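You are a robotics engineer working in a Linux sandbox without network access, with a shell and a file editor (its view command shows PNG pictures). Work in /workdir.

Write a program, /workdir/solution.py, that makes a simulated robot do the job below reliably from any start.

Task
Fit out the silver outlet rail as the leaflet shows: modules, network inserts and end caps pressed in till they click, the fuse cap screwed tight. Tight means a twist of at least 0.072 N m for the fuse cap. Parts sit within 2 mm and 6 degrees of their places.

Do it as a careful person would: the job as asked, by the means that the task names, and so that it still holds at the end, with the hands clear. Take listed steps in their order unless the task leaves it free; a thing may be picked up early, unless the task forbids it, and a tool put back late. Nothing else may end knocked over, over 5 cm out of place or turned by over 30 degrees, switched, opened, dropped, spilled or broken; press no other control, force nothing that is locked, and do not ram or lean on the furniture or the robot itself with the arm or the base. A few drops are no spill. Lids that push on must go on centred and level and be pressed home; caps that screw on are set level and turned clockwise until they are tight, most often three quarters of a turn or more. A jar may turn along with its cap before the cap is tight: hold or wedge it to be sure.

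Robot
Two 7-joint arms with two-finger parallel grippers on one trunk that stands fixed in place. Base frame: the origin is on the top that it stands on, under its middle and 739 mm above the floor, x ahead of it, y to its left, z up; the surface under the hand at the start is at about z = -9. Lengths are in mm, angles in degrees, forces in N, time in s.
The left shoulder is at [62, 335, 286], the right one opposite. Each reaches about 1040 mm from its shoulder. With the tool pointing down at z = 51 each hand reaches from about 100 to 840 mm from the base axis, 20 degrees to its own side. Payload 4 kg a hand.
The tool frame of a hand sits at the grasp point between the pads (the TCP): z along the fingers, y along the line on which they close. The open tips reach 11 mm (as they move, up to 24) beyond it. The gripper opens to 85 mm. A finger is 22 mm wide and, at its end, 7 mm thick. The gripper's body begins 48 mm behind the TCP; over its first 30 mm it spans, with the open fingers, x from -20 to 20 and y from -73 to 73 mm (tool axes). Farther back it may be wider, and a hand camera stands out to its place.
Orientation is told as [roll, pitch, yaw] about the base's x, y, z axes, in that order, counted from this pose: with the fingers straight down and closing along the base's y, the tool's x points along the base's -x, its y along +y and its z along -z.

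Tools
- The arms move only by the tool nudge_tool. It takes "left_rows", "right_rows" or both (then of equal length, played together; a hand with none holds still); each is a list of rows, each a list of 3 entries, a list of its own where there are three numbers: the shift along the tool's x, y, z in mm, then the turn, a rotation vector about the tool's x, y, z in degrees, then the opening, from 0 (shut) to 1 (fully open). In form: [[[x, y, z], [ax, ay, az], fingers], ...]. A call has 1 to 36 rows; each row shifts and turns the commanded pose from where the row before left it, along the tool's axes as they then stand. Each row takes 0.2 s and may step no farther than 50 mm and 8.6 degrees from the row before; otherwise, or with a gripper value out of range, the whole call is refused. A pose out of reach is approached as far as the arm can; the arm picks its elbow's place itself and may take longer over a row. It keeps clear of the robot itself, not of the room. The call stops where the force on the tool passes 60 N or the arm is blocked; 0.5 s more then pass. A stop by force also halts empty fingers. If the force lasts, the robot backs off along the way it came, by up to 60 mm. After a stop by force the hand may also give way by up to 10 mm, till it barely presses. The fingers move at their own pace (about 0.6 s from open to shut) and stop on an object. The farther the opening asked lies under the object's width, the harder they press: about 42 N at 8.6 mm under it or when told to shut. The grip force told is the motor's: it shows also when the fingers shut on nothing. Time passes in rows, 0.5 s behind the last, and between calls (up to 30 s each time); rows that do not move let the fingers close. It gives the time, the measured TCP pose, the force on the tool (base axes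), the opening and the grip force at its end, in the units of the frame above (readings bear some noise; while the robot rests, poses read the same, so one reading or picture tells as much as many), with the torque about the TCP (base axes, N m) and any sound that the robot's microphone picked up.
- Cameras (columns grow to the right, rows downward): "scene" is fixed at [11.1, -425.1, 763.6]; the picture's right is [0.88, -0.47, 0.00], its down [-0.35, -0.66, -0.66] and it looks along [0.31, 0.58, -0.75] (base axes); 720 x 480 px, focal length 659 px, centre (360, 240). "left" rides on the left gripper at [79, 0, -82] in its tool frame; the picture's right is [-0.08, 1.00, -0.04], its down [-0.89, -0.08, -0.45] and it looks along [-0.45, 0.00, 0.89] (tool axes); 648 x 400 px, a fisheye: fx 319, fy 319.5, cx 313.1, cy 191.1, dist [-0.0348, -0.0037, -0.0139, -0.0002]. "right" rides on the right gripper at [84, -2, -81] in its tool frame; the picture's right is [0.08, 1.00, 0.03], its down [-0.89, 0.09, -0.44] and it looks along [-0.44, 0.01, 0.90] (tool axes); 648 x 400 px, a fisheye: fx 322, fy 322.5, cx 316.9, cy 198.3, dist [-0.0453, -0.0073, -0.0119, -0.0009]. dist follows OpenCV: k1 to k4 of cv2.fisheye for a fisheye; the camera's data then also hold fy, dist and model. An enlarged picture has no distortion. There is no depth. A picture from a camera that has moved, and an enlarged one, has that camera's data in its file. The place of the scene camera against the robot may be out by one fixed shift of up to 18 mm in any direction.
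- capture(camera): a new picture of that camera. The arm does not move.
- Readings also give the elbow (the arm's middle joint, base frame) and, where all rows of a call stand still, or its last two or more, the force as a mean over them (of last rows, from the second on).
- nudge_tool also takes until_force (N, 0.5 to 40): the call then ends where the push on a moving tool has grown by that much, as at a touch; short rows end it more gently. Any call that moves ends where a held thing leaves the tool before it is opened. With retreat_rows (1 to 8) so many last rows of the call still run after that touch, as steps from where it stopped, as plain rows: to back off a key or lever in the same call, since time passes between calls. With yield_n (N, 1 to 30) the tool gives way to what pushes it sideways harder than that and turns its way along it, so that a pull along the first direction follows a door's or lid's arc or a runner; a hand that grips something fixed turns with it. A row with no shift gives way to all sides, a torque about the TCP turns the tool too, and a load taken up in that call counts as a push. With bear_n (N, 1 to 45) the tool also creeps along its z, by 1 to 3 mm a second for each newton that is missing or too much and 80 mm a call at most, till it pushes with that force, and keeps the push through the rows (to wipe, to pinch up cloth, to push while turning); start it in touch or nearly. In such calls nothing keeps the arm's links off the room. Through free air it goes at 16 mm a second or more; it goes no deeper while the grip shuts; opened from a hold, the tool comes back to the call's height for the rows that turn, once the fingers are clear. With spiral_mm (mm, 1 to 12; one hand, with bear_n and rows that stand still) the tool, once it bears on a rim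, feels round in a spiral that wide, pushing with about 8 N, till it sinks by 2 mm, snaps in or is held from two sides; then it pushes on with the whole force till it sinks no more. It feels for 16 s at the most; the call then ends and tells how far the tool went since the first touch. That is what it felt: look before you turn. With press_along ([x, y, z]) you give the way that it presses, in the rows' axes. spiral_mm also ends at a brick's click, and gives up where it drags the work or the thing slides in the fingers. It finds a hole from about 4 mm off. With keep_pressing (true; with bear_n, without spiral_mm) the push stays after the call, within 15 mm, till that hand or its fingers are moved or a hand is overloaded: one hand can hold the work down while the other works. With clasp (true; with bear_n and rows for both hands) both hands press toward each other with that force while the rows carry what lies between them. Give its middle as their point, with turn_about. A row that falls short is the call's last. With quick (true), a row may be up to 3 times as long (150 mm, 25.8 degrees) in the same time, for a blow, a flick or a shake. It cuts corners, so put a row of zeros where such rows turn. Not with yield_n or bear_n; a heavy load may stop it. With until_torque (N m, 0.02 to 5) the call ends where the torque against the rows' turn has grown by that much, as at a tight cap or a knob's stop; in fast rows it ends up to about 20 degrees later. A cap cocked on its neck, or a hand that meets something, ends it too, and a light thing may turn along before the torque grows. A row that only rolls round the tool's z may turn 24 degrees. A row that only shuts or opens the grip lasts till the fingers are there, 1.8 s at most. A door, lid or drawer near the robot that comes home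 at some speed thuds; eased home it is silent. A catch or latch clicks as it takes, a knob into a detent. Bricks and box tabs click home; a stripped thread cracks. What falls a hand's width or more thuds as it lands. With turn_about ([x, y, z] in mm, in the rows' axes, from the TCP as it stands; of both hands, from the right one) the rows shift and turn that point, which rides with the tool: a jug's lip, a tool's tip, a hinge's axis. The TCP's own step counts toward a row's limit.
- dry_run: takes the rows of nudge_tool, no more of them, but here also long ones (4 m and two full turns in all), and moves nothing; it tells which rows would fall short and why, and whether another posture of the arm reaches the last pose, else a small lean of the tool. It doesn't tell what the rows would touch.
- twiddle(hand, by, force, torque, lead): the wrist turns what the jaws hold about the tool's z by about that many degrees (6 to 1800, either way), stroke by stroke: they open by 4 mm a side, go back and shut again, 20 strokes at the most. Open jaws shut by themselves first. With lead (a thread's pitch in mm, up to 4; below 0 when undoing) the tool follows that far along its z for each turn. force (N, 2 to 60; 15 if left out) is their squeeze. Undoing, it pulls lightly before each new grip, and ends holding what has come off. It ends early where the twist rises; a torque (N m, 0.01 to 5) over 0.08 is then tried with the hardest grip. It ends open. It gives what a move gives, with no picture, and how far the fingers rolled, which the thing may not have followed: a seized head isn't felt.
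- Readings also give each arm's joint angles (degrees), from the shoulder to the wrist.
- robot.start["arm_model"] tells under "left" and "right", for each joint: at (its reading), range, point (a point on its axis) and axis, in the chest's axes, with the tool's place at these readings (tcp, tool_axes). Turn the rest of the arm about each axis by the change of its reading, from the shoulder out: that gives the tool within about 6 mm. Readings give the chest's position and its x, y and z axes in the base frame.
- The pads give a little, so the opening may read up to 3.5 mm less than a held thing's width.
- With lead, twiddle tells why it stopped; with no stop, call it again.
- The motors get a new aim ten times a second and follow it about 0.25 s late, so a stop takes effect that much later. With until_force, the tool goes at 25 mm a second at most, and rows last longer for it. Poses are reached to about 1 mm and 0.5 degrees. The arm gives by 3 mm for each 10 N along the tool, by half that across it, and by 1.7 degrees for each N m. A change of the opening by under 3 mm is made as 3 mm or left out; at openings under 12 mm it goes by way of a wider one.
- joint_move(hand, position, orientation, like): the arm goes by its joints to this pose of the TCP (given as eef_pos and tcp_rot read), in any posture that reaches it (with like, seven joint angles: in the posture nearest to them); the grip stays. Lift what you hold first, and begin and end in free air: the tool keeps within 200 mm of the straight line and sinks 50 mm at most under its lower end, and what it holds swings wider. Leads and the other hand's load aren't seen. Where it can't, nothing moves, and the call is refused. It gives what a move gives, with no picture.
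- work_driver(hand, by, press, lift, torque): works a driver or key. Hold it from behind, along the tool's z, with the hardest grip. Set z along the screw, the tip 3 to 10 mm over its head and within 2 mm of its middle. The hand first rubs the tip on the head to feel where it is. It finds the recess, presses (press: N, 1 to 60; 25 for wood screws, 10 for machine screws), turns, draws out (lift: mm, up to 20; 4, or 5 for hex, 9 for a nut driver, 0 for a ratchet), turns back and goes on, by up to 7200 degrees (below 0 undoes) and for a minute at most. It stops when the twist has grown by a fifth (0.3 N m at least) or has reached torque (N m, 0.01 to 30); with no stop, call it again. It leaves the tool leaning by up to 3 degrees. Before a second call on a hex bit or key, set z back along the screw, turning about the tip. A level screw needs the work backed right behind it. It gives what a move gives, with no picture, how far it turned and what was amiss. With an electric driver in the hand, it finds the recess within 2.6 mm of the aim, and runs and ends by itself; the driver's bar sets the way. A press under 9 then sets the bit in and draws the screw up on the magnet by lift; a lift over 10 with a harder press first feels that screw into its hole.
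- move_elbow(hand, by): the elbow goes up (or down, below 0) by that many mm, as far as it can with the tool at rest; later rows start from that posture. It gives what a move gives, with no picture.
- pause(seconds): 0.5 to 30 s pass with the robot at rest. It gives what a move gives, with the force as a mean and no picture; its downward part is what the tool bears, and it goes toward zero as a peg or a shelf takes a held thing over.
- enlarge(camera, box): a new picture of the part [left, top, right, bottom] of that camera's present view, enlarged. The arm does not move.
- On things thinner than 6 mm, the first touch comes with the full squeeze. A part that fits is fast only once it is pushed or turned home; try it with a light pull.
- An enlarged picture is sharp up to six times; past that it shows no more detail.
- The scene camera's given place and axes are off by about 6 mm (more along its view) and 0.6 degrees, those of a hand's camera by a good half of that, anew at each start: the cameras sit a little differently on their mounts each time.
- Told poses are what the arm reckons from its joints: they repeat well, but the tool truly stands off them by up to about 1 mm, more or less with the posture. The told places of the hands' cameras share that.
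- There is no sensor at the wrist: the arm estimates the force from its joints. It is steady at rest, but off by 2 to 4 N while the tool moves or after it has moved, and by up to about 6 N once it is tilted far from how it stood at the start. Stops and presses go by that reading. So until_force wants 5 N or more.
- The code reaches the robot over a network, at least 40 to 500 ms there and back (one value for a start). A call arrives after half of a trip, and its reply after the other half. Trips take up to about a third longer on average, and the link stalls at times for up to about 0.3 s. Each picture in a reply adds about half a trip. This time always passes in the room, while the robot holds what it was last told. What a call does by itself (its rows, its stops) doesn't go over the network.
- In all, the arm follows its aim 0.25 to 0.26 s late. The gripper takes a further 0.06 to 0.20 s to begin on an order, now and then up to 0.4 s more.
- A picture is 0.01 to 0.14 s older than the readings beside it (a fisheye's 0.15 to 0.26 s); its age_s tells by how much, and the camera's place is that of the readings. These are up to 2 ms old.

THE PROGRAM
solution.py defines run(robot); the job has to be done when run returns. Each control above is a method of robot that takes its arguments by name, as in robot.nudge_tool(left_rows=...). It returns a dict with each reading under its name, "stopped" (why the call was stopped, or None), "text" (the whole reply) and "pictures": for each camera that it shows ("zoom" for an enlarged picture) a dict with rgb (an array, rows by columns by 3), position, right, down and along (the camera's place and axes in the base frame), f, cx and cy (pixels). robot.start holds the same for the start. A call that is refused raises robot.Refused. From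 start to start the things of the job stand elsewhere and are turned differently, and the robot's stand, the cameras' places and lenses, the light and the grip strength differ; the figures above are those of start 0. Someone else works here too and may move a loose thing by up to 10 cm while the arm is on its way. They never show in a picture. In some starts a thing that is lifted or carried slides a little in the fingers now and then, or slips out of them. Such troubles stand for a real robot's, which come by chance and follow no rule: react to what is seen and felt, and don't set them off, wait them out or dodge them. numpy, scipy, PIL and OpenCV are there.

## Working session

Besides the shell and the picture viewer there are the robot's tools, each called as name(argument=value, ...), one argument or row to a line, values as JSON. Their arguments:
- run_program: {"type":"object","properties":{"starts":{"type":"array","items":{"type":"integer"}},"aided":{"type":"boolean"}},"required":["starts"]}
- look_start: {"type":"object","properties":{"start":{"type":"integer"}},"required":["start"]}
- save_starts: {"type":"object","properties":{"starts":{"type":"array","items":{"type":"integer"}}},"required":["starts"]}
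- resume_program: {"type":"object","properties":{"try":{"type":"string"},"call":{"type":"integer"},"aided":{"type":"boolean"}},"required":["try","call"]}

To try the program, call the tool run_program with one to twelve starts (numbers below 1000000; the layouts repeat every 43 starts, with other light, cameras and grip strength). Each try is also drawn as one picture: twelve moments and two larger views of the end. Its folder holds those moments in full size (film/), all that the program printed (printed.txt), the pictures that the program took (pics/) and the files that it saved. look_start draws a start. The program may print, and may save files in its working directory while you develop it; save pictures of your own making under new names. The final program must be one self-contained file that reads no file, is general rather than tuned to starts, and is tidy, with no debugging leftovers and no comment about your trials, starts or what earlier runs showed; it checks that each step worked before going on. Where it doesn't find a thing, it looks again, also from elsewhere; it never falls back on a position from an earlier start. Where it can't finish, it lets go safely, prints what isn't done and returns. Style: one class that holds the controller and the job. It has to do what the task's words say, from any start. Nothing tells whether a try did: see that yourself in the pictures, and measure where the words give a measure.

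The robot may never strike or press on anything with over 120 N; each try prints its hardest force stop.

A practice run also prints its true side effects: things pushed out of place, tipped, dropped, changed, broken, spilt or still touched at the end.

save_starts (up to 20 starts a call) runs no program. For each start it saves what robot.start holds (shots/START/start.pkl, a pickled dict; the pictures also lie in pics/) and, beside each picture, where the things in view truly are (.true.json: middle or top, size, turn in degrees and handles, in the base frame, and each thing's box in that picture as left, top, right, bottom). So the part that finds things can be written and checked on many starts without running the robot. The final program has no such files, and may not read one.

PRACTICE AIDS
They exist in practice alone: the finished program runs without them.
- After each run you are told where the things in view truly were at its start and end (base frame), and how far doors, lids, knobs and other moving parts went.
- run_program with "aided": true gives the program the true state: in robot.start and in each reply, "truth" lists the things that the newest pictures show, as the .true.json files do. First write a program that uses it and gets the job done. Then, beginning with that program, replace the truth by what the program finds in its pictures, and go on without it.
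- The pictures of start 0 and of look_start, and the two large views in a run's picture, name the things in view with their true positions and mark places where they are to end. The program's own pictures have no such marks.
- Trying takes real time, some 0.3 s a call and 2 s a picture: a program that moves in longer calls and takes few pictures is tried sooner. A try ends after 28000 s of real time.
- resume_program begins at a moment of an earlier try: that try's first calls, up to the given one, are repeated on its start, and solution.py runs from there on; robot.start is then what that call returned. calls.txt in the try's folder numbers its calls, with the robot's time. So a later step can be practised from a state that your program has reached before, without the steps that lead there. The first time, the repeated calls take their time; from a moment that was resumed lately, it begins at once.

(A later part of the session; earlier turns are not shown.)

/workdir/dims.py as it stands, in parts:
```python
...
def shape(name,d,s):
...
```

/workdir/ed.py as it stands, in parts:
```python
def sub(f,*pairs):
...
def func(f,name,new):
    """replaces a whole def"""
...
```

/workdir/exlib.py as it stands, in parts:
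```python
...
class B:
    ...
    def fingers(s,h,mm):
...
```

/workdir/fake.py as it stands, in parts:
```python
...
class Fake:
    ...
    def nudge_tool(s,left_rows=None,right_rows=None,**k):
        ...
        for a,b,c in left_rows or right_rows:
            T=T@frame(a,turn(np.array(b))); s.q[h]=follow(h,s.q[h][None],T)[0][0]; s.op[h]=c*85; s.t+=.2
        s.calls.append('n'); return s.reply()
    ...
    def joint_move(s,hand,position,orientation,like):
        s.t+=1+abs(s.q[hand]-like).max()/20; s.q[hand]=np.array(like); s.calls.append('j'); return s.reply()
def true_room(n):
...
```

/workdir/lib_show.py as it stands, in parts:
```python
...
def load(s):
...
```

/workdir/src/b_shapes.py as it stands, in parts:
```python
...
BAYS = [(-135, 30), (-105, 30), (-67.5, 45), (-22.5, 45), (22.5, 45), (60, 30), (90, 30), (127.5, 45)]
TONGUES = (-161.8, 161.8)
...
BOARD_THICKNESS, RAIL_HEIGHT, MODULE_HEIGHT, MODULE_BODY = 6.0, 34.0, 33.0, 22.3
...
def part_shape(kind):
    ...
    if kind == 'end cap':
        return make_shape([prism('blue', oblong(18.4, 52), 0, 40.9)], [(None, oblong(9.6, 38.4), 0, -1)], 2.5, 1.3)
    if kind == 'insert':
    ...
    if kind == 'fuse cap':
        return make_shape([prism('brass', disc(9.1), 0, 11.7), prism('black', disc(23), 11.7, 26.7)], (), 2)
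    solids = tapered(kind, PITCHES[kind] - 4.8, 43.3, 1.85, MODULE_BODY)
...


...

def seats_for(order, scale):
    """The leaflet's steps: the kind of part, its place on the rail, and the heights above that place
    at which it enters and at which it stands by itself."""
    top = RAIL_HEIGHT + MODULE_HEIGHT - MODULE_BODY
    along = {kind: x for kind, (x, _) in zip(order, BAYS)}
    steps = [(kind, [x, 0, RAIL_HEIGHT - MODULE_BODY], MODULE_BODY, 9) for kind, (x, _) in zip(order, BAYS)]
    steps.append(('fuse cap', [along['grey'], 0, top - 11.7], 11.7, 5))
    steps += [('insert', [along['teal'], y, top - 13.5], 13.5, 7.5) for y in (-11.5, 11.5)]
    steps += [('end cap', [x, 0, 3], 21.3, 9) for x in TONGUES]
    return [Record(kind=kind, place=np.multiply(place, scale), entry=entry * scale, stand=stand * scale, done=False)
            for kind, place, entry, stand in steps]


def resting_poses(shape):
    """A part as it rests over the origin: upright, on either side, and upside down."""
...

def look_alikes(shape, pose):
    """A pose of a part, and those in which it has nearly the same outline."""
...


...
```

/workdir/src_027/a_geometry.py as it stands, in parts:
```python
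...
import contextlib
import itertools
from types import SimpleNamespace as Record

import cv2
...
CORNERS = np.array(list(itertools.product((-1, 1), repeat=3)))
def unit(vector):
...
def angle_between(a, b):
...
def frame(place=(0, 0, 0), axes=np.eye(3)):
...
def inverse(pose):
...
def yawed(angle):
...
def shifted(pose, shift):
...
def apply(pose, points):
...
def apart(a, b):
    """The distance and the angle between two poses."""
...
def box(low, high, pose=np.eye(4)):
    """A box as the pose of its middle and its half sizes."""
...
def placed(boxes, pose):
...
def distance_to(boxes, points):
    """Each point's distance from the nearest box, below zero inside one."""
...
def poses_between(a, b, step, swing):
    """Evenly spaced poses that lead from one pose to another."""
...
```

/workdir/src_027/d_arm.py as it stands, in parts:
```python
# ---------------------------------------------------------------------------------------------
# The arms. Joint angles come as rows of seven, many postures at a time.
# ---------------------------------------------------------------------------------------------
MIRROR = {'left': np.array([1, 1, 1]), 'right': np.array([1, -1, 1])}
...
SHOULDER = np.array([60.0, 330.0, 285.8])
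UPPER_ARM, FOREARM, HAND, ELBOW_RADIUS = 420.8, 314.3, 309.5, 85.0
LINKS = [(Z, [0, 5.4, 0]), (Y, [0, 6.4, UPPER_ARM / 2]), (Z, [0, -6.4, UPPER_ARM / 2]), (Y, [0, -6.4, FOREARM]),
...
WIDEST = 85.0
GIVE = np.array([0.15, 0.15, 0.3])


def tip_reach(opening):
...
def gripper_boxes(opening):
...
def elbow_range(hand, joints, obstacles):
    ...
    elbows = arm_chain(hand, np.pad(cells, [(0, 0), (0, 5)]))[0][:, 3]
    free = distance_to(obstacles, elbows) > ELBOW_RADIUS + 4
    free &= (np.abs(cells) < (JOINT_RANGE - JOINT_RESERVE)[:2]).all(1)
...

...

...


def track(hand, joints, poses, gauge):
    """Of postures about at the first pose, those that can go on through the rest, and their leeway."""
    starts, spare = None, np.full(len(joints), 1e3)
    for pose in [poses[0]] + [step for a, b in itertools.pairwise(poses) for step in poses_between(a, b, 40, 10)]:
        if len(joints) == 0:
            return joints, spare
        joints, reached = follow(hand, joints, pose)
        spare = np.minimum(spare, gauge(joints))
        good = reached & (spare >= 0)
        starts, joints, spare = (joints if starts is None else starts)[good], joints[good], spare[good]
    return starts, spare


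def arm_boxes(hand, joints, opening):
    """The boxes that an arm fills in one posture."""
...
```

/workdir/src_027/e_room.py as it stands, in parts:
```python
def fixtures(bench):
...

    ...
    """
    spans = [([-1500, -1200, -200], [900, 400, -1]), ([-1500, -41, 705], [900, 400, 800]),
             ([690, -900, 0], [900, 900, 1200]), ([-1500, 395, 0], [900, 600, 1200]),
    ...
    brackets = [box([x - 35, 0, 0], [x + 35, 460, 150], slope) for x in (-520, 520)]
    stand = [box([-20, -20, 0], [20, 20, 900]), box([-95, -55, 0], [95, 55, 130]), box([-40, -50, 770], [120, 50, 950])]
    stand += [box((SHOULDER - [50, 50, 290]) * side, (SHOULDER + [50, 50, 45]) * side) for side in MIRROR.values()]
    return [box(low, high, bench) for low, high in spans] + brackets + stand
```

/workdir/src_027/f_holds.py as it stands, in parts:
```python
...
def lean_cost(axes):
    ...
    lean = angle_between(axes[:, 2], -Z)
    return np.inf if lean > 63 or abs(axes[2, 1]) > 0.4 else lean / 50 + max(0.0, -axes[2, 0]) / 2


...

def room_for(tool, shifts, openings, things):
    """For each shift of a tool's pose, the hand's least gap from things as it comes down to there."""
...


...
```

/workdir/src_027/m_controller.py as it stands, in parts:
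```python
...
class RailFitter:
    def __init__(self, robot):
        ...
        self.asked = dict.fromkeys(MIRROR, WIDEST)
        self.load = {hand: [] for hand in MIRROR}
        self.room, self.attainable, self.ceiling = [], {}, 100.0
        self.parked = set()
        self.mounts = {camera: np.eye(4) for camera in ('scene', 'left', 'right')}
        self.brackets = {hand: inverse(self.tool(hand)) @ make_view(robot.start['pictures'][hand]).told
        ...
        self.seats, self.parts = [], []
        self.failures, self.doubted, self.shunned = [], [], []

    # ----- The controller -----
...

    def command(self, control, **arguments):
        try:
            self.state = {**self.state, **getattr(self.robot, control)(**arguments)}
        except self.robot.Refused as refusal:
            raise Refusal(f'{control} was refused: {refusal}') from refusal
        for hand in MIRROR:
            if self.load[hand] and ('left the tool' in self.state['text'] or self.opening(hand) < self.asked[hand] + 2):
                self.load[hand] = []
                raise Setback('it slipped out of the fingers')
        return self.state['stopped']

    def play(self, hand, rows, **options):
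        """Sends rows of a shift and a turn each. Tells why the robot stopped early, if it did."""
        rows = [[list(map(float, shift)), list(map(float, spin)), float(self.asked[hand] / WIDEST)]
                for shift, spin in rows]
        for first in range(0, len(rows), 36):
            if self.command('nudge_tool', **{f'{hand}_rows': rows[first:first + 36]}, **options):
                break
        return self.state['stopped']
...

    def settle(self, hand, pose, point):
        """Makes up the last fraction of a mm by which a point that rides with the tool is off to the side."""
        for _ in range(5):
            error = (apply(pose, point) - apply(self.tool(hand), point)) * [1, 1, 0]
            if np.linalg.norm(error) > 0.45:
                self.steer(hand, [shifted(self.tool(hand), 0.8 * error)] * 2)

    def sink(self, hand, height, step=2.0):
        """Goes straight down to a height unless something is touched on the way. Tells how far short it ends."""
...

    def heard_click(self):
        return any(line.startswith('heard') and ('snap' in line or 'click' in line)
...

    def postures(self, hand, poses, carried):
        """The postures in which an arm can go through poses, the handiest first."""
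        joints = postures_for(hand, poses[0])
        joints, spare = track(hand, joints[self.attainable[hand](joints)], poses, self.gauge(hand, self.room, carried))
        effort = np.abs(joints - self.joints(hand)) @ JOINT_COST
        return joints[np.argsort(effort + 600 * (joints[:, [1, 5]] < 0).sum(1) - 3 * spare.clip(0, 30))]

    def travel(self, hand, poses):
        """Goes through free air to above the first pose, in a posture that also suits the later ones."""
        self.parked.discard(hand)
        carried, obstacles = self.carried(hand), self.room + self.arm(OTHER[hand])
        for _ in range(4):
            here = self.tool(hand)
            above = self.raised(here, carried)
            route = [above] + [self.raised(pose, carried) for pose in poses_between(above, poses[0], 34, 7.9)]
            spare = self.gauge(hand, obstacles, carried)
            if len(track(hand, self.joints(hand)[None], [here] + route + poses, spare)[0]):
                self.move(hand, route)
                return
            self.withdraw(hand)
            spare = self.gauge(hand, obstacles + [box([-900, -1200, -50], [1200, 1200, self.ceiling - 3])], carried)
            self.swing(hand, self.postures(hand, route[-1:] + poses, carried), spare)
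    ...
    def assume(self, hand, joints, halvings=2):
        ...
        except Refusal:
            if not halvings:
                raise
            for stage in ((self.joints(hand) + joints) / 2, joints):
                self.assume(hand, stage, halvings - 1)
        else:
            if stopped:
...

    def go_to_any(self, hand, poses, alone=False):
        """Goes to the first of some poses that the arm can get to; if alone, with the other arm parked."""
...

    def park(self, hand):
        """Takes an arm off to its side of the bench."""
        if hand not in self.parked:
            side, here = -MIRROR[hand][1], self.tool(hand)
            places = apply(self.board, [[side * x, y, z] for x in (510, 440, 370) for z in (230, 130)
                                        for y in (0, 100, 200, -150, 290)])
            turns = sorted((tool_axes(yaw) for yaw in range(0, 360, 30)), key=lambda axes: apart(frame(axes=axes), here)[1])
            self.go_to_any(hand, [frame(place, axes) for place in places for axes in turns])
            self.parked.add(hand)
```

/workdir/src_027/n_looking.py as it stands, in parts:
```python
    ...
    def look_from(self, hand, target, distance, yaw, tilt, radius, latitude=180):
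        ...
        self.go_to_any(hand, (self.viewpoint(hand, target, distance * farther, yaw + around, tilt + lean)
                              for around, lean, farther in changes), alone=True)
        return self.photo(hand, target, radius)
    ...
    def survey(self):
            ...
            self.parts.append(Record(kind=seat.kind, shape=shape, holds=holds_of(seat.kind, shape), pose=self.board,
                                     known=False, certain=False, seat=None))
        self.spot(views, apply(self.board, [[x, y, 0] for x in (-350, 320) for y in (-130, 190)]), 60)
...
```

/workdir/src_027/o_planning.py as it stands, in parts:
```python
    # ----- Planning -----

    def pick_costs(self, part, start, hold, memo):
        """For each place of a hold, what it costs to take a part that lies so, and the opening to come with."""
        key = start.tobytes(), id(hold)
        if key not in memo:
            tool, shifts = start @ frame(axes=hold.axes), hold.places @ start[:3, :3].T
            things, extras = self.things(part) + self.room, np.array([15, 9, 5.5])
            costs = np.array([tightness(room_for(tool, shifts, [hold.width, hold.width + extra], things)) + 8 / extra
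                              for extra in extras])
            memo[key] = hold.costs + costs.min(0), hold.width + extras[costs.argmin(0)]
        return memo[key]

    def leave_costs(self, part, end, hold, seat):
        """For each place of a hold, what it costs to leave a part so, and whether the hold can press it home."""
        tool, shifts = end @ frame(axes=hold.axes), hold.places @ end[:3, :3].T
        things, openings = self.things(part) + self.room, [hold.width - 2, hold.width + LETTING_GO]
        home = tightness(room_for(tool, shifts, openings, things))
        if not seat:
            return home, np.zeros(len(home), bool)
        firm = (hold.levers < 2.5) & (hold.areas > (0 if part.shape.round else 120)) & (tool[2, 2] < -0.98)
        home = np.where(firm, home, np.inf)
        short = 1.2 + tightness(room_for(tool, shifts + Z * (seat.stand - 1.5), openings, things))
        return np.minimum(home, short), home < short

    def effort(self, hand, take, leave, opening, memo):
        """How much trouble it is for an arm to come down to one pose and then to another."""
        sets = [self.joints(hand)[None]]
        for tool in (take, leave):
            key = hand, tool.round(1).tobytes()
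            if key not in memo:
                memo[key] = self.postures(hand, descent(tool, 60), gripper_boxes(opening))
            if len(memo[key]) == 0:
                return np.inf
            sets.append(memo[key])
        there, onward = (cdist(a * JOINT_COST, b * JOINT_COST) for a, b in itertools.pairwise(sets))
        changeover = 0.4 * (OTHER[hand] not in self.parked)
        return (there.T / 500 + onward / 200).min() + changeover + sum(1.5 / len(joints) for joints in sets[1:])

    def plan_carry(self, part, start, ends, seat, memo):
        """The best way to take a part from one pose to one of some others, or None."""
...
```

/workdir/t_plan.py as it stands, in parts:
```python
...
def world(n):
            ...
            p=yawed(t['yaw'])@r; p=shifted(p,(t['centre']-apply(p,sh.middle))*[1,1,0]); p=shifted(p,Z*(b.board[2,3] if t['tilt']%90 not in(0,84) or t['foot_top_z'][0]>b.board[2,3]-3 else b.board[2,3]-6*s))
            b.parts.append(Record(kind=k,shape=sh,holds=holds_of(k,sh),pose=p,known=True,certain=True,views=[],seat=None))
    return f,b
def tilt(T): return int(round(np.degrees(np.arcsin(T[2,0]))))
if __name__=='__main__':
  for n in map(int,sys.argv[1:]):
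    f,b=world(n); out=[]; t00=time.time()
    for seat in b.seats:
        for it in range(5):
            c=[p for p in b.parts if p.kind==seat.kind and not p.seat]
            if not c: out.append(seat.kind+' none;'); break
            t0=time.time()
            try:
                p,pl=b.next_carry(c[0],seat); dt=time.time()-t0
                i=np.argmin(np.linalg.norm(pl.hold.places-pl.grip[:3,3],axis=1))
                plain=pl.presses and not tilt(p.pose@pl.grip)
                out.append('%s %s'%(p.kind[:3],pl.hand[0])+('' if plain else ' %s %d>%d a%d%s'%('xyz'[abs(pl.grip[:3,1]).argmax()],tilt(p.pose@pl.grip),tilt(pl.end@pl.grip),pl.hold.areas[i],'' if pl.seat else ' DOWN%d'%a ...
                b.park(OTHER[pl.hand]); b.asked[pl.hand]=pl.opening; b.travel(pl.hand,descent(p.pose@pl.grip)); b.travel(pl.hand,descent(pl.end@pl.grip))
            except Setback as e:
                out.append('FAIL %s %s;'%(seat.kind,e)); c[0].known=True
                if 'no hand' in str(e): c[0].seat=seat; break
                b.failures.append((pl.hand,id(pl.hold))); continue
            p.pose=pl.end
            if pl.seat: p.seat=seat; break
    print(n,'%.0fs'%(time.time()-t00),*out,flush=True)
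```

View /workdir/v/a.png

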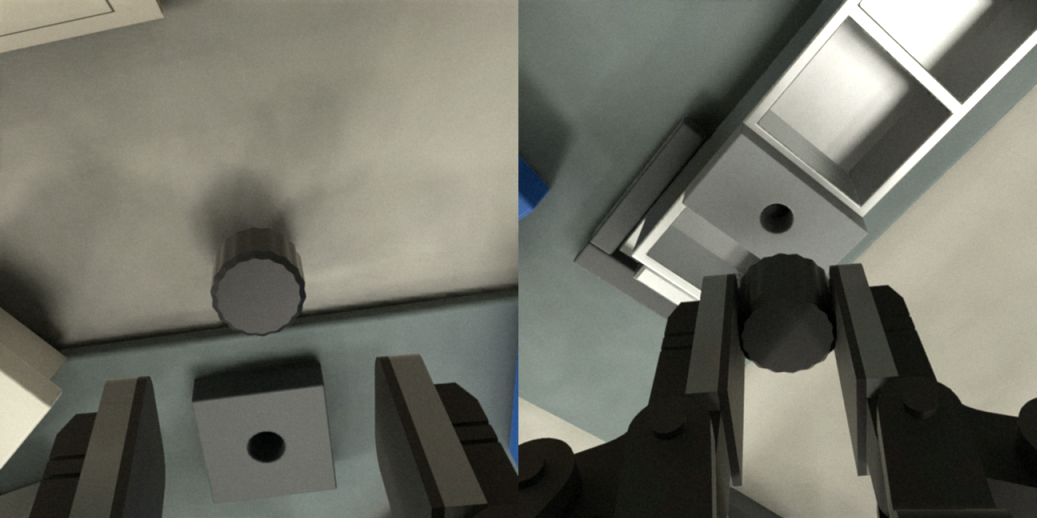

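```bash
cd /workdir && python - <<'E'
from ed import *
sub('b_shapes.py',"2.5, 1.3)","2.5, 1.6)","11.7, 26.7)], (), 2)","11.7, 26.7)], (), 2, 0.9)")
func('b_shapes.py','seats_for','''
def seats_for(order, scale):
    """The leaflet's steps: the kind of part, its place on the rail, the heights above that place at which
    it enters and at which it stands by itself, and how far aside it keeps on its way down to there."""
    top = RAIL_HEIGHT + MODULE_HEIGHT - MODULE_BODY
    along = {kind: x for kind, (x, _) in zip(order, BAYS)}
    steps = [(kind, [x, 0, RAIL_HEIGHT - MODULE_BODY], MODULE_BODY, 9, 0) for kind, (x, _) in zip(order, BAYS)]
    steps.append(('fuse cap', [along['grey'], 0, top - 9.7], 9.7, 4, 0))
    steps += [('insert', [along['teal'], y, top - 11], 11, 5.5, 0) for y in (-11.5, 11.5)]
    steps += [('end cap', [x, 0, 3], 21.3, 9, 2.5 * np.sign(x)) for x in TONGUES]
    return [Record(kind=kind, place=np.multiply(place, scale), entry=entry * scale, stand=stand * scale,
                   aside=X * aside, done=False, presses=0) for kind, place, entry, stand, aside in steps]
''')
sub('b_shapes.py','''def look_alikes(''','''def quarters_off(pose):
    """How many quarter turns a part is from upright."""
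    return round(angle_between(pose[:3, 2], Z) / 90)


def equivalents(shape, pose):
    """The poses in which a part is the same as in this one."""
    return [pose @ yawed(yaw) for yaw in range(0, 360, 30 if shape.round else 180)]


def look_alikes(''')
sub('d_arm.py',"309.5, 85.0","309.5, 93.0","GIVE = np.array([0.15, 0.15, 0.3])","GIVE = np.array([0.15, 0.15, 0.3])\nFORESIGHT = np.array([15, 0, 4, 4, 4, 0])\nAHEAD = box([60, -1000, -100], [1000, 1000, 520])")
func('d_arm.py','leeway','''
def leeway(hand, joints, obstacles, carried, fence=AHEAD):
    """For each posture, what there is to spare: around the arm, around the hand, in the joints, in the
    arm's stretch, in the tool's lean and inside the box that the tool is to stay in.

    carried is the boxes that ride with the tool. The figures are scaled to be about as worrying
    as so many mm at the elbow.
    """
    pivots, _, tools = arm_chain(hand, joints)
    shoulder, elbow, wrist, tip = pivots[:, 1], pivots[:, 3], pivots[:, 4], tools[:, :3, 3]
    balls = [(elbow, ELBOW_RADIUS), (wrist, 72)]
    balls += [(shoulder + (elbow - shoulder) * share, 68) for share in (0.4, 0.55, 0.7, 0.85)]
    balls += [(elbow + (wrist - elbow) * share, 64) for share in (0.2, 0.35, 0.5, 0.65, 0.8)]
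    balls += [(wrist + (tip - wrist) * share, 62 - 40 * share) for share in (0.2, 0.4, 0.6)]
    corners = np.vstack([apply(middle, CORNERS * half) for middle, half in carried])
    corners = corners @ tools[:, :3, :3].swapaxes(1, 2) + tip[:, None]
    centres, radii = zip(*balls)
    return np.column_stack([(distance_to(obstacles, np.stack(centres, 1)) - radii).min(1),
                            8 * (distance_to(obstacles, corners).min(1) + 3),
                            3 * (JOINT_RANGE - JOINT_RESERVE - np.abs(joints)).min(1), 3 * (joints[:, 3] - 25),
                            300 * (-tools[:, 2, 2] - 0.4), -3 * distance_to([fence], tip)])
''')
func('d_arm.py','track','''
def track(hand, joints, poses, gauge):
    """Of postures about at the first pose, those that can go on through the rest, and the room that they leave."""
    starts, room = None, np.full(len(joints), 1e3)
    for pose in [poses[0]] + [step for a, b in itertools.pairwise(poses) for step in poses_between(a, b, 60, 13)]:
        if len(joints) == 0:
            return joints, room
        joints, reached = follow(hand, joints, pose)
        spare = gauge(joints)
        good = reached & (spare >= 0).all(1)
        starts, joints = (joints if starts is None else starts)[good], joints[good]
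        room = np.minimum(room, spare[:, 0])[good]
    return starts, room
''')
sub('d_arm.py',"> ELBOW_RADIUS + 4","> ELBOW_RADIUS + 12")
sub('e_room.py',"[900, 400, -1]","[900, 400, 0]",
"    stand = [box([-20, -20, 0], [20, 20, 900]), box([-95, -55, 0], [95, 55, 130]), box([-40, -50, 770], [120, 50, 950])]\n    stand += [box((SHOULDER - [50, 50, 290]) * side, (SHOULDER + [50, 50, 45]) * side)",
"    stand = [box([-500, -30, 0], [25, 30, 950]), box([0, -58, 0], [98, 58, 130]), box([0, -50, 770], [120, 50, 950])]\n    stand += [box((SHOULDER - [50, 50, 290]) * side, (SHOULDER + [50, 50, 15]) * side)")

sub('m_controller.py',"""        self.parked = set()
""","""        self.berths, self.parked = {}, set()
        self.refused = {hand: np.zeros((0, 7)) for hand in MIRROR}
""","""        self.failures, self.doubted, self.shunned = [], [], []
""","""        self.doubted, self.shunned, self.memo = [], [], {}
        self.clicked = False
""")
func('m_controller.py','command','''
    def command(self, control, **arguments):
        """Calls a control and takes note of what it tells. Gives the reason why it stopped early, if it did."""
        try:
            self.state = {**self.state, **getattr(self.robot, control)(**arguments)}
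        except self.robot.Refused as refusal:
            raise Refusal(f'{control} was refused: {refusal}') from refusal
        text = self.state['text']
        self.clicked |= bool(re.search('heard.*(snap|click)', text))
        for hand in MIRROR:
            if control != 'move_elbow' and re.search(f'{hand} (forearm|upper arm) leant', text):
                self.command('move_elbow', hand=hand, by=-40)
                raise Setback(f'the {hand} arm touched something')
            if self.load[hand] and self.opening(hand) < self.asked[hand] + 2:
                self.load[hand] = []
                raise Setback('it slipped out of the fingers')
        return self.state['stopped']
''')
func('m_controller.py','settle','''
    def settle(self, hand, pose, point):
        """Makes up the last mm or so by which a point that rides with the tool is off to the side."""
        for _ in range(3):
            error = (apply(pose, point) - apply(self.tool(hand), point)) * [1, 1, 0]
            if np.linalg.norm(error) > 0.7:
                self.steer(hand, [shifted(self.tool(hand), error - 0.3 * unit(error))] * 2)
''')
func('m_controller.py','heard_click','')
sub('a_geometry.py',"import itertools\n","import itertools\nimport re\n")
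func('m_controller.py','gauge','''
    def route(self, start, end, carried):
        """The straight way over everything on the board, from above one pose to above another."""
        above = self.raised(start, carried)
        return [above] + [self.raised(pose, carried) for pose in poses_between(above, end, 58, 12.5)]

    def gauge(self, hand, obstacles, carried, caution, fence=AHEAD):
        """A function that tells the leeway of postures. An arm that stands too close may draw away."""
        def spare(joints):
            return leeway(hand, joints, obstacles, carried, fence) - caution * FORESIGHT

        start = self.joints(hand)[None]
        owed = np.minimum(spare(start), 0) - 3
        return lambda joints: spare(joints) - np.minimum(owed + cdist(joints[:, :6], start[:, :6], 'chebyshev') / 2, 0)

    def strain(self, hand, joints):
        """How far postures lie from the present one and from an arm's natural bends."""
        return np.abs(joints - self.joints(hand)) @ JOINT_COST / 500 + (joints[..., [1, 5]] < 0).sum(-1)
''')
func('m_controller.py','postures','''
    def postures(self, hand, poses, carried):
        """The postures in which an arm can go through poses while the other is parked, the handiest first."""
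        obstacles = self.room + arm_boxes(OTHER[hand], self.berths[OTHER[hand]][0], WIDEST)
        joints = postures_for(hand, poses[0])
        joints, room = track(hand, joints[self.attainable[hand](joints)], poses, self.gauge(hand, obstacles, carried, 1))
        return joints[np.argsort(self.strain(hand, joints) - room.clip(0, 40) / 150)]
''')
func('m_controller.py','travel','''
    def travel(self, hand, poses):
        """Goes through free air to above the first pose, in a posture that also suits the later ones."""
        self.park(OTHER[hand])
        self.parked.discard(hand)
        carried = self.carried(hand)
        for caution in (0.6, 0, 0, 0, 0):
            route = [self.tool(hand)] + self.route(self.tool(hand), poses[0], carried)
            spare = self.gauge(hand, self.room + self.arm(OTHER[hand]), carried, caution)
            if len(track(hand, self.joints(hand)[None], route + poses, spare)[0]):
                return self.move(hand, route[1:])
            self.swing(hand, self.postures(hand, route[-1:] + poses, carried))
        raise Setback(f'the {hand} arm does not get there')
''')
func('m_controller.py','swing','''
    def swing(self, hand, goals):
        """Moves by the joints toward one of some postures, for as long as the arm keeps to the plan.

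        A hand that holds something stays low and near the straight way.
        """
        def is_free(joints):
            return (spare(joints) >= 0).all(1) & (cdist(joints[:, :6], self.refused[hand][:, :6]) > 10).all(1)

        if len(goals) == 0:
            raise Setback(f'the {hand} arm cannot reach there')
        self.withdraw(hand)
        ends = np.array([self.tool(hand)[:3, 3], arm_chain(hand, goals[:1])[2][0, :3, 3]])
        fence = box(ends.min(0) - 90, ends.max(0) + 110) if self.load[hand] else AHEAD
        floor = box([-900, -1200, -50], [1200, 1200, self.ceiling])
        spare = self.gauge(hand, self.room + self.arm(OTHER[hand]) + [floor], self.carried(hand), 0.6, fence)
        handy = goals[self.strain(hand, goals) < self.strain(hand, goals[0]) + 0.6][:6]
        way = find_way(self.joints(hand), handy, is_free, self.random, 80) or find_way(
            self.joints(hand), goals, is_free, self.random, 400)
        if not way:
            raise Setback(f'the {hand} arm finds no way')
        with contextlib.suppress(Refusal):
            for a, b in itertools.pairwise(way):
                for joints in np.linspace(a, b, int(np.abs(b - a)[:6].max() / 45) + 2)[1:]:
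                    self.assume(hand, joints)
                    if np.abs(self.joints(hand) - joints)[:4].max() > 12 and abs(joints[1]) > 15:
                        return
''')
sub('m_controller.py',"""            if not halvings:
                raise
""","""            if not halvings:
                beyond = self.joints(hand) + 12 * unit((joints - self.joints(hand)) * (np.arange(7) < 6))
                self.refused[hand] = np.vstack([self.refused[hand], beyond])
                raise
""")
func('m_controller.py','go_to_any','''
    def go_to_any(self, hand, poses):
        """Goes to the first of some poses that the arm can get to."""
        reachable = (pose for pose in poses if len(self.postures(hand, [pose], self.carried(hand))))
        for pose in itertools.islice(reachable, 4):
            with contextlib.suppress(Setback):
                return self.travel(hand, [pose])
        raise Setback(f'the {hand} arm cannot get there')

    def find_berths(self, hand):
        """Postures in which an arm is off the board and out of the other's way, the best first."""
        joints = self.random.uniform([-165, -80, -165, 50, 0, 30, 0], [165, 80, 165, 130, 0, 100, 0], (20000, 7))
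        tools = arm_chain(hand, joints)[2]
        joints = joints[self.attainable[hand](joints) & (tools[:, 2, 2] < -0.75) & (tools[:, 2, 3] > self.ceiling + 70)]
        joints = joints[(leeway(hand, joints, self.room, gripper_boxes(WIDEST)) > [35, 200, 0, 0, 0, 60]).all(1)]
        work = [box([-300, -190, 0], [300, 200, 700], self.board), box([0, 0, 0], [500, -400, 700] * MIRROR[hand])]
        distance = leeway(hand, joints, work, gripper_boxes(WIDEST))[:, 0]
        bends = np.abs(joints - [0, 30, -40, 100, 0, 70, 0]) @ JOINT_COST + 400 * (joints[:, 1] < 0)
        return joints[np.argsort(bends - 1.5 * np.minimum(distance, 130))[:12]]
''')
func('m_controller.py','park','''
    def park(self, hand):
        """Takes an arm off to its side of the bench."""
        for _ in range(6):
            if hand in self.parked:
                return
            self.swing(hand, self.berths[hand])
            if np.abs(self.berths[hand] - self.joints(hand))[:, [1, 3, 5]].max(1).min() < 8:
                self.parked.add(hand)
        raise Setback(f'the {hand} arm does not get out of the way')
''')
sub('n_looking.py',"""for hand in MIRROR}

    # ----- Looking""","""for hand in MIRROR}
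        self.berths = self.berths or {hand: self.find_berths(hand) for hand in MIRROR}

    # ----- Looking""",", alone=True)",")")
sub('f_holds.py',"def room_for(",'''def approach(tool):
    """The poses by which a hand comes down to a part. From the first, its camera sees past the fingers."""
    above, tool = descent(tool)
    return [shifted(above, -70 * max(0.0, tool[2, 0]) * unit(tool[:3, 2] * [1, 1, 0])), above, tool]


def room_for(''',"else lean / 50 + max(0.0, -axes[2, 0]) / 2","else lean / 90 + (lean / 70) ** 3 + max(0.0, -axes[2, 0]) / 3")
open('src/o_planning.py','w').write('''    # ----- Planning -----

    def pick_costs(self, part, start, hold):
        """For each place of a hold, what it costs to take a part that lies so, and the opening to come with."""
        key = start.tobytes(), id(hold)
        if key not in self.memo:
            tool, shifts = start @ frame(axes=hold.axes), hold.places @ start[:3, :3].T
            things, extras = self.things(part) + self.room, np.array([15, 9, 5.5])
            costs = np.array([tightness(room_for(tool, shifts, [hold.width, hold.width + extra], things)) + 8 / extra
                              for extra in extras])
            self.memo[key] = hold.costs + costs.min(0), hold.width + extras[costs.argmin(0)]
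        return self.memo[key]

    def leave_costs(self, part, end, hold, seat):
        """For each place of a hold, what it costs to leave a part so, and whether the hold can press it home."""
        tool, shifts = end @ frame(axes=hold.axes), hold.places @ end[:3, :3].T
        things, openings = self.things(part) + self.room, [hold.width - 2, hold.width + LETTING_GO]
        home = tightness(room_for(tool, shifts, openings, things))
        if not seat:
            return home, np.zeros(len(home), bool)
        firm = (hold.levers < 2.5) & (hold.areas > (0 if part.shape.round else 120)) & (tool[2, 2] < -0.98)
        home = np.where(firm, home, np.inf)
        short = 1 + tightness(room_for(tool, shifts + Z * (seat.stand - 1.5), openings, things))
        return np.minimum(home, short) + 6 * max(0.0, -tool[2, 0] - 0.55), home < short

    def reaches(self, hand, axes, point):
        """Whether an arm can come down to about a point with the tool's axes so."""
        key = hand, np.int32(np.round(axes * 20)).tobytes(), np.int32(point).tobytes()
        if key not in self.memo:
            tool = frame(point + 10 * Z - 28 * axes[:, 2], axes)
            self.memo[key] = len(self.postures(hand, descent(tool, 55), gripper_boxes(20))) > 0
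        return self.memo[key]

    def rehearse(self, part, start, plan):
        """Adds to a plan the poses that its arm has to be ready for, and the cost of the arm's trouble."""
        take, leave, bare = start @ plan.grip, plan.end @ plan.grip, gripper_boxes(plan.opening)
        coming = [self.raised(pose, bare) for pose in approach(take)[:2]] + [take]
        going = self.route(take, descent(leave)[0], bare + placed(part.shape.boxes, inverse(plan.grip))) + [leave]
        plan.poses = coming + going
        joints = self.postures(plan.hand, plan.poses, bare)
        if len(joints) > 1:
            plan.cost += self.strain(plan.hand, joints[0]) + 2 / len(joints) + len(going) / 40
            return
        plan.poses = coming
        joints, later = (self.postures(plan.hand, poses, bare) for poses in (coming, going[-2:]))
        trouble = self.strain(plan.hand, joints)[:, None] + cdist(joints * JOINT_COST, later * JOINT_COST) / 100
        plan.cost += 1 + trouble.min(initial=np.inf) + sum(1.5 / max(len(some), 1) for some in (joints, later))

    def plan_carry(self, part, start, ends, seat, limit):
        """The best way to take a part from one pose to one of some others, if any costs less than a limit."""
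        options = [(lean_cost(start[:3, :3] @ hold.axes), hold) for hold in part.holds]
        options = [(cost + lean_cost(end[:3, :3] @ hold.axes), hold, end)
                   for cost, hold in options if cost < np.inf for end in ends]
        best = None
        for cost, hold, end in sorted((option for option in options if option[0] < limit),
                                      key=lambda option: option[0] + apart(start, option[2])[1] / 400):
            if cost + 1.5 > limit or not spread_out(hold):
                continue
            taking, openings = self.pick_costs(part, start, hold)
            hands = [hand for hand in self.hands() if cost + taking.min() + 0.5 < limit and all(
                self.reaches(hand, pose[:3, :3] @ hold.axes, apply(pose, part.shape.middle)) for pose in (start, end))]
            if not hands:
                continue
            leaving, presses = self.leave_costs(part, end, hold, seat)
            index = np.argmin(taking + leaving)
            for hand in hands:
                misgivings = sum(0.7 * (hand == failed.hand) + (hold is failed.hold) for failed in part.failures)
                plan = Record(cost=cost + taking[index] + leaving[index] + 0.4 * (hand in self.parked) + misgivings,
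                              hand=hand, hold=hold, grip=frame(hold.places[index], hold.axes), opening=openings[index],
                              end=end, seat=seat, presses=presses[index])
                if plan.cost + 0.5 < limit:
                    self.rehearse(part, start, plan)
                    if plan.cost < limit:
                        best, limit = plan, plan.cost - 0.25
        return best

    def free_spots(self, part, toward):
        """Places where a part could be set down, on level ground in the open, best on the board and near a point."""
        inner, outer = ([box([-270 - rim, -130 - rim, -9], [270 + rim, 130 + rim, 9])] for rim in (-38, 45))
        grid = np.mgrid[-420:301:15, -240:181:15, 0:1].reshape(3, -1).T
        points = apply(self.board, grid[(distance_to(inner, grid) < 0) | (distance_to(outer, grid) > 0)] * self.scale)
        points[:, 2] = self.ground(points)
        openness = distance_to(self.things(part)[1:] + self.room[1:] + self.shunned, points + Z * 8)
        merit = np.minimum(openness, 100) - np.linalg.norm(points - toward, axis=1) / 6 + 4 * points[:, 2]
        spots = []
        for index in np.argsort(-merit):
            if openness[index] > part.shape.radius + 14 and points[index, 0] > 130 and all(
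                    np.linalg.norm(points[index] - spot) > 90 for spot in spots):
                spots.append(points[index])
        return spots[:6]

    def plan_gain(self, part, start, seat, spots, limit):
        """A way to take a part to its seat, or else to set it down a quarter turn nearer to upright."""
        plan = self.plan_carry(part, start, equivalents(part.shape, self.rail @ frame(seat.place)), seat, limit)
        for spot in spots if quarters_off(start) else ():
            ends = [end for rest in rests_at(part.shape, spot, quarters_off(start) - 1) for end in rest]
            plan = plan or self.plan_carry(part, start, ends, None, limit)
        return plan

    def plan_shift(self, part, seat, spots, limit):
        """A way to set a part down as it lies but in the open, where it can be got on with if it has a seat."""
        for spot in spots:
            rests = rests_at(part.shape, spot, quarters_off(part.pose))
            for ends in sorted(rests, key=lambda ends: min(apart(end, part.pose)[1] for end in ends)):
                plan = self.plan_carry(part, part.pose, ends, None, limit)
                if plan and (not seat or self.plan_gain(part, plan.end, seat, [spot], limit - 0.5)):
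                    return plan
        return None

    def next_carry(self, part, seat):
        """What to carry next, and how: the part toward its seat, the part to a better place, or a neighbour away.

        Several easy carries are better than one awkward one.
        """
        self.memo = {}
        spots = self.free_spots(part, (part.pose[:3, 3] + apply(self.rail, seat.place)) / 2)
        for limit in LIMITS + part.shifts + 0.5 * len(part.failures):
            plan = self.plan_gain(part, part.pose, seat, spots, limit)
            if plan:
                return part, plan
            plan = self.plan_shift(part, seat, spots, limit)
            if plan:
                part.shifts += 1
                return part, plan
        loose = [other for other in self.parts if other.known and not other.seat and other is not part]
        for other in sorted(loose, key=lambda other: apart(other.pose, part.pose)[0]):
            if apart(other.pose, part.pose)[0] < 100:
                away = [spot for spot in self.free_spots(other, self.board[:3, 3])
                        if np.linalg.norm(spot - part.pose[:3, 3]) > 110]
                plan = self.plan_shift(other, None, away, LIMITS[-1])
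                if plan:
                    return other, plan
        part.known = False
        raise Setback('no hand can take it')
''')
sub('f_holds.py',"LEANS = ","LIMITS = np.array([6.5, 9.0, 20.0])\nLEANS = ")
sub('b_shapes.py','''def look_alikes(''','''def rests_at(shape, spot, quarters):
    """The ways in which a part can rest on a spot, so many quarter turns from upright: each with its equivalents."""
    rests = resting_poses(shape)
    sweep = 360 if quarters == 1 else 30 if shape.round else 180
    return [equivalents(shape, shifted(yawed(yaw) @ rest, spot)) for yaw in range(0, sweep, 30)
            for rest in (rests[:1], rests[1:2 if shape.round else 3], rests[3:])[quarters]]


def look_alikes(''')
sub('n_looking.py',"known=False, certain=False, seat=None))","known=False, certain=False, seat=None, failures=[], shifts=0))")
E
python - <<'E'
t=open('/workdir/t_plan.py').read()
t=t.replace("views=[],seat=None","failures=[],shifts=0,seat=None")
t=t[:t.index("if __name__")]+'''if __name__=='__main__':
  for n in map(int,sys.argv[1:]):
    f,b=world(n); out=[]; t00=time.time()
    for seat in b.seats:
        for it in range(7):
            c=[p for p in b.parts if p.kind==seat.kind and not p.seat]
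            if not c: out.append(seat.kind+' none;'); break
            t0=time.time(); pl=None
            try:
                p,pl=b.next_carry(c[0],seat); dt=time.time()-t0; h=pl.hand
                i=np.argmin(np.linalg.norm(pl.hold.places-pl.grip[:3,3],axis=1))
                plain=pl.seat and abs(tilt(p.pose@pl.grip))<15 and pl.cost<5
                if not plain: out.append('%s %s'%(p.kind[:3],pl.hand[0])+' %d>%d a%d c%.0f%s'%(tilt(p.pose@pl.grip),tilt(pl.end@pl.grip),pl.hold.areas[i],pl.cost,'' if pl.seat else ' D%d'%quarters_off(pl.end))+(' %.0fs'%dt if dt>8 else '')+';')
                b.asked[h]=pl.opening; b.travel(h,pl.poses); b.move(h,approach(p.pose@pl.grip)[1:]); b.set_fingers(h,pl.hold.width); b.asked[h]=-9; f.hold=1
                b.load[h]=placed(p.shape.boxes,inverse(pl.grip)); k=len(f.calls); b.travel(h,descent(pl.end@pl.grip)); b.move(h,[pl.end@pl.grip])
                if 'j' in f.calls[k:]: out.append('J%d'%f.calls[k:].count('j'))
            except Setback as e:
                out.append('FAIL %s %s%s;'%(seat.kind,e,' LOADED'*bool(pl and b.load[pl.hand]))); c[0].known=True
                if 'no hand' in str(e): c[0].seat=seat; break
                p.failures.append(pl); continue
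            finally:
                f.hold=0
                if pl: b.load[h]=[]; b.asked[h]=pl.hold.width+6; b.withdraw(h)
            p.pose=pl.end
            if pl.seat: p.seat=seat; break
    print(n,'cpu %.0f t %.0f j %d|'%(time.time()-t00,f.t,f.calls.count('j')),*out,flush=True)
'''
open('/workdir/t_plan.py','w').write(t)
t=open('/workdir/fake.py').read()
t=t.replace("s.op[h]=c*85;","s.op[h]=s.op[h] if s.hold else c*85;").replace("s.t=0;","s.t=0; s.hold=0; s.rng=np.random.default_rng(1);")
t=t.replace("s.q[hand]=np.array(like);","like=np.array([like]); s.q[hand]=follow(hand,like+s.rng.normal(0,2,7),arm_chain(hand,like)[2][0])[0][0];")
open('/workdir/fake.py','w').write(t)
E
(timeout 500 python t_plan.py 0 2 3 12 > v/p1.txt 2>&1 &  timeout 500 python t_plan.py 15 49 1 24 > v/p2.txt 2>&1; wait); cat v/p1.txt v/p2.txt
```

```text
Traceback (most recent call last):
  File "/workdir/t_plan.py", line 27, in <module>
    p,pl=b.next_carry(c[0],seat); dt=time.time()-t0; h=pl.hand
         ~~~~~~~~~~~~^^^^^^^^^^^
  File "/workdir/v/all.py", line 1684, in next_carry
    plan = self.plan_gain(part, part.pose, seat, spots, limit)
  File "/workdir/v/all.py", line 1660, in plan_gain
    plan = self.plan_carry(part, start, equivalents(part.shape, self.rail @ frame(seat.place)), seat, limit)
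  File "/workdir/v/all.py", line 1626, in plan_carry
    hands = [hand for hand in self.hands() if cost + taking.min() + 0.5 < limit and all(
                                                                                    ~~~^
  File "/workdir/v/all.py", line 1627, in <genexpr>
    self.reaches(hand, pose[:3, :3] @ hold.axes, apply(pose, part.shape.middle)) for pose in (start, end))]
    ~~~~~~~~~~~~^^^^^^^^^^^^^^^^^^^^^^^^^^^^^^^^^^^^^^^^^^^^^^^^^^^^^^^^^^^^^^^^
  File "/workdir/v/all.py", line 1597, in reaches
    self.memo[key] = len(self.postures(hand, descent(tool, 55), gripper_boxes(20))) > 0
                         ~~~~~~~~~~~~~^^^^^^^^^^^^^^^^^^^^^^^^^^^^^^^^^^^^^^^^^^^^
  File "/workdir/v/all.py", line 1242, in postures
    obstacles = self.room + arm_boxes(OTHER[hand], self.berths[OTHER[hand]][0], WIDEST)
                                                   ~~~~~~~~~~~~~~~~~~~~~~~~^^^
IndexError: index 0 is out of bounds for axis 0 with size 0
Traceback (most recent call last):
  File "/workdir/t_plan.py", line 27, in <module>
    p,pl=b.next_carry(c[0],seat); dt=time.time()-t0; h=pl.hand
         ~~~~~~~~~~~~^^^^^^^^^^^
  File "/workdir/v/all.py", line 1684, in next_carry
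    plan = self.plan_gain(part, part.pose, seat, spots, limit)
  File "/workdir/v/all.py", line 1660, in plan_gain
    plan = self.plan_carry(part, start, equivalents(part.shape, self.rail @ frame(seat.place)), seat, limit)
  File "/workdir/v/all.py", line 1626, in plan_carry
    hands = [hand for hand in self.hands() if cost + taking.min() + 0.5 < limit and all(
                                                                                    ~~~^
  File "/workdir/v/all.py", line 1627, in <genexpr>
    self.reaches(hand, pose[:3, :3] @ hold.axes, apply(pose, part.shape.middle)) for pose in (start, end))]
    ~~~~~~~~~~~~^^^^^^^^^^^^^^^^^^^^^^^^^^^^^^^^^^^^^^^^^^^^^^^^^^^^^^^^^^^^^^^^
  File "/workdir/v/all.py", line 1597, in reaches
    self.memo[key] = len(self.postures(hand, descent(tool, 55), gripper_boxes(20))) > 0
                         ~~~~~~~~~~~~~^^^^^^^^^^^^^^^^^^^^^^^^^^^^^^^^^^^^^^^^^^^^
  File "/workdir/v/all.py", line 1242, in postures
    obstacles = self.room + arm_boxes(OTHER[hand], self.berths[OTHER[hand]][0], WIDEST)
                                                   ~~~~~~~~~~~~~~~~~~~~~~~~^^^
IndexError: index 0 is out of bounds for axis 0 with size 0
```

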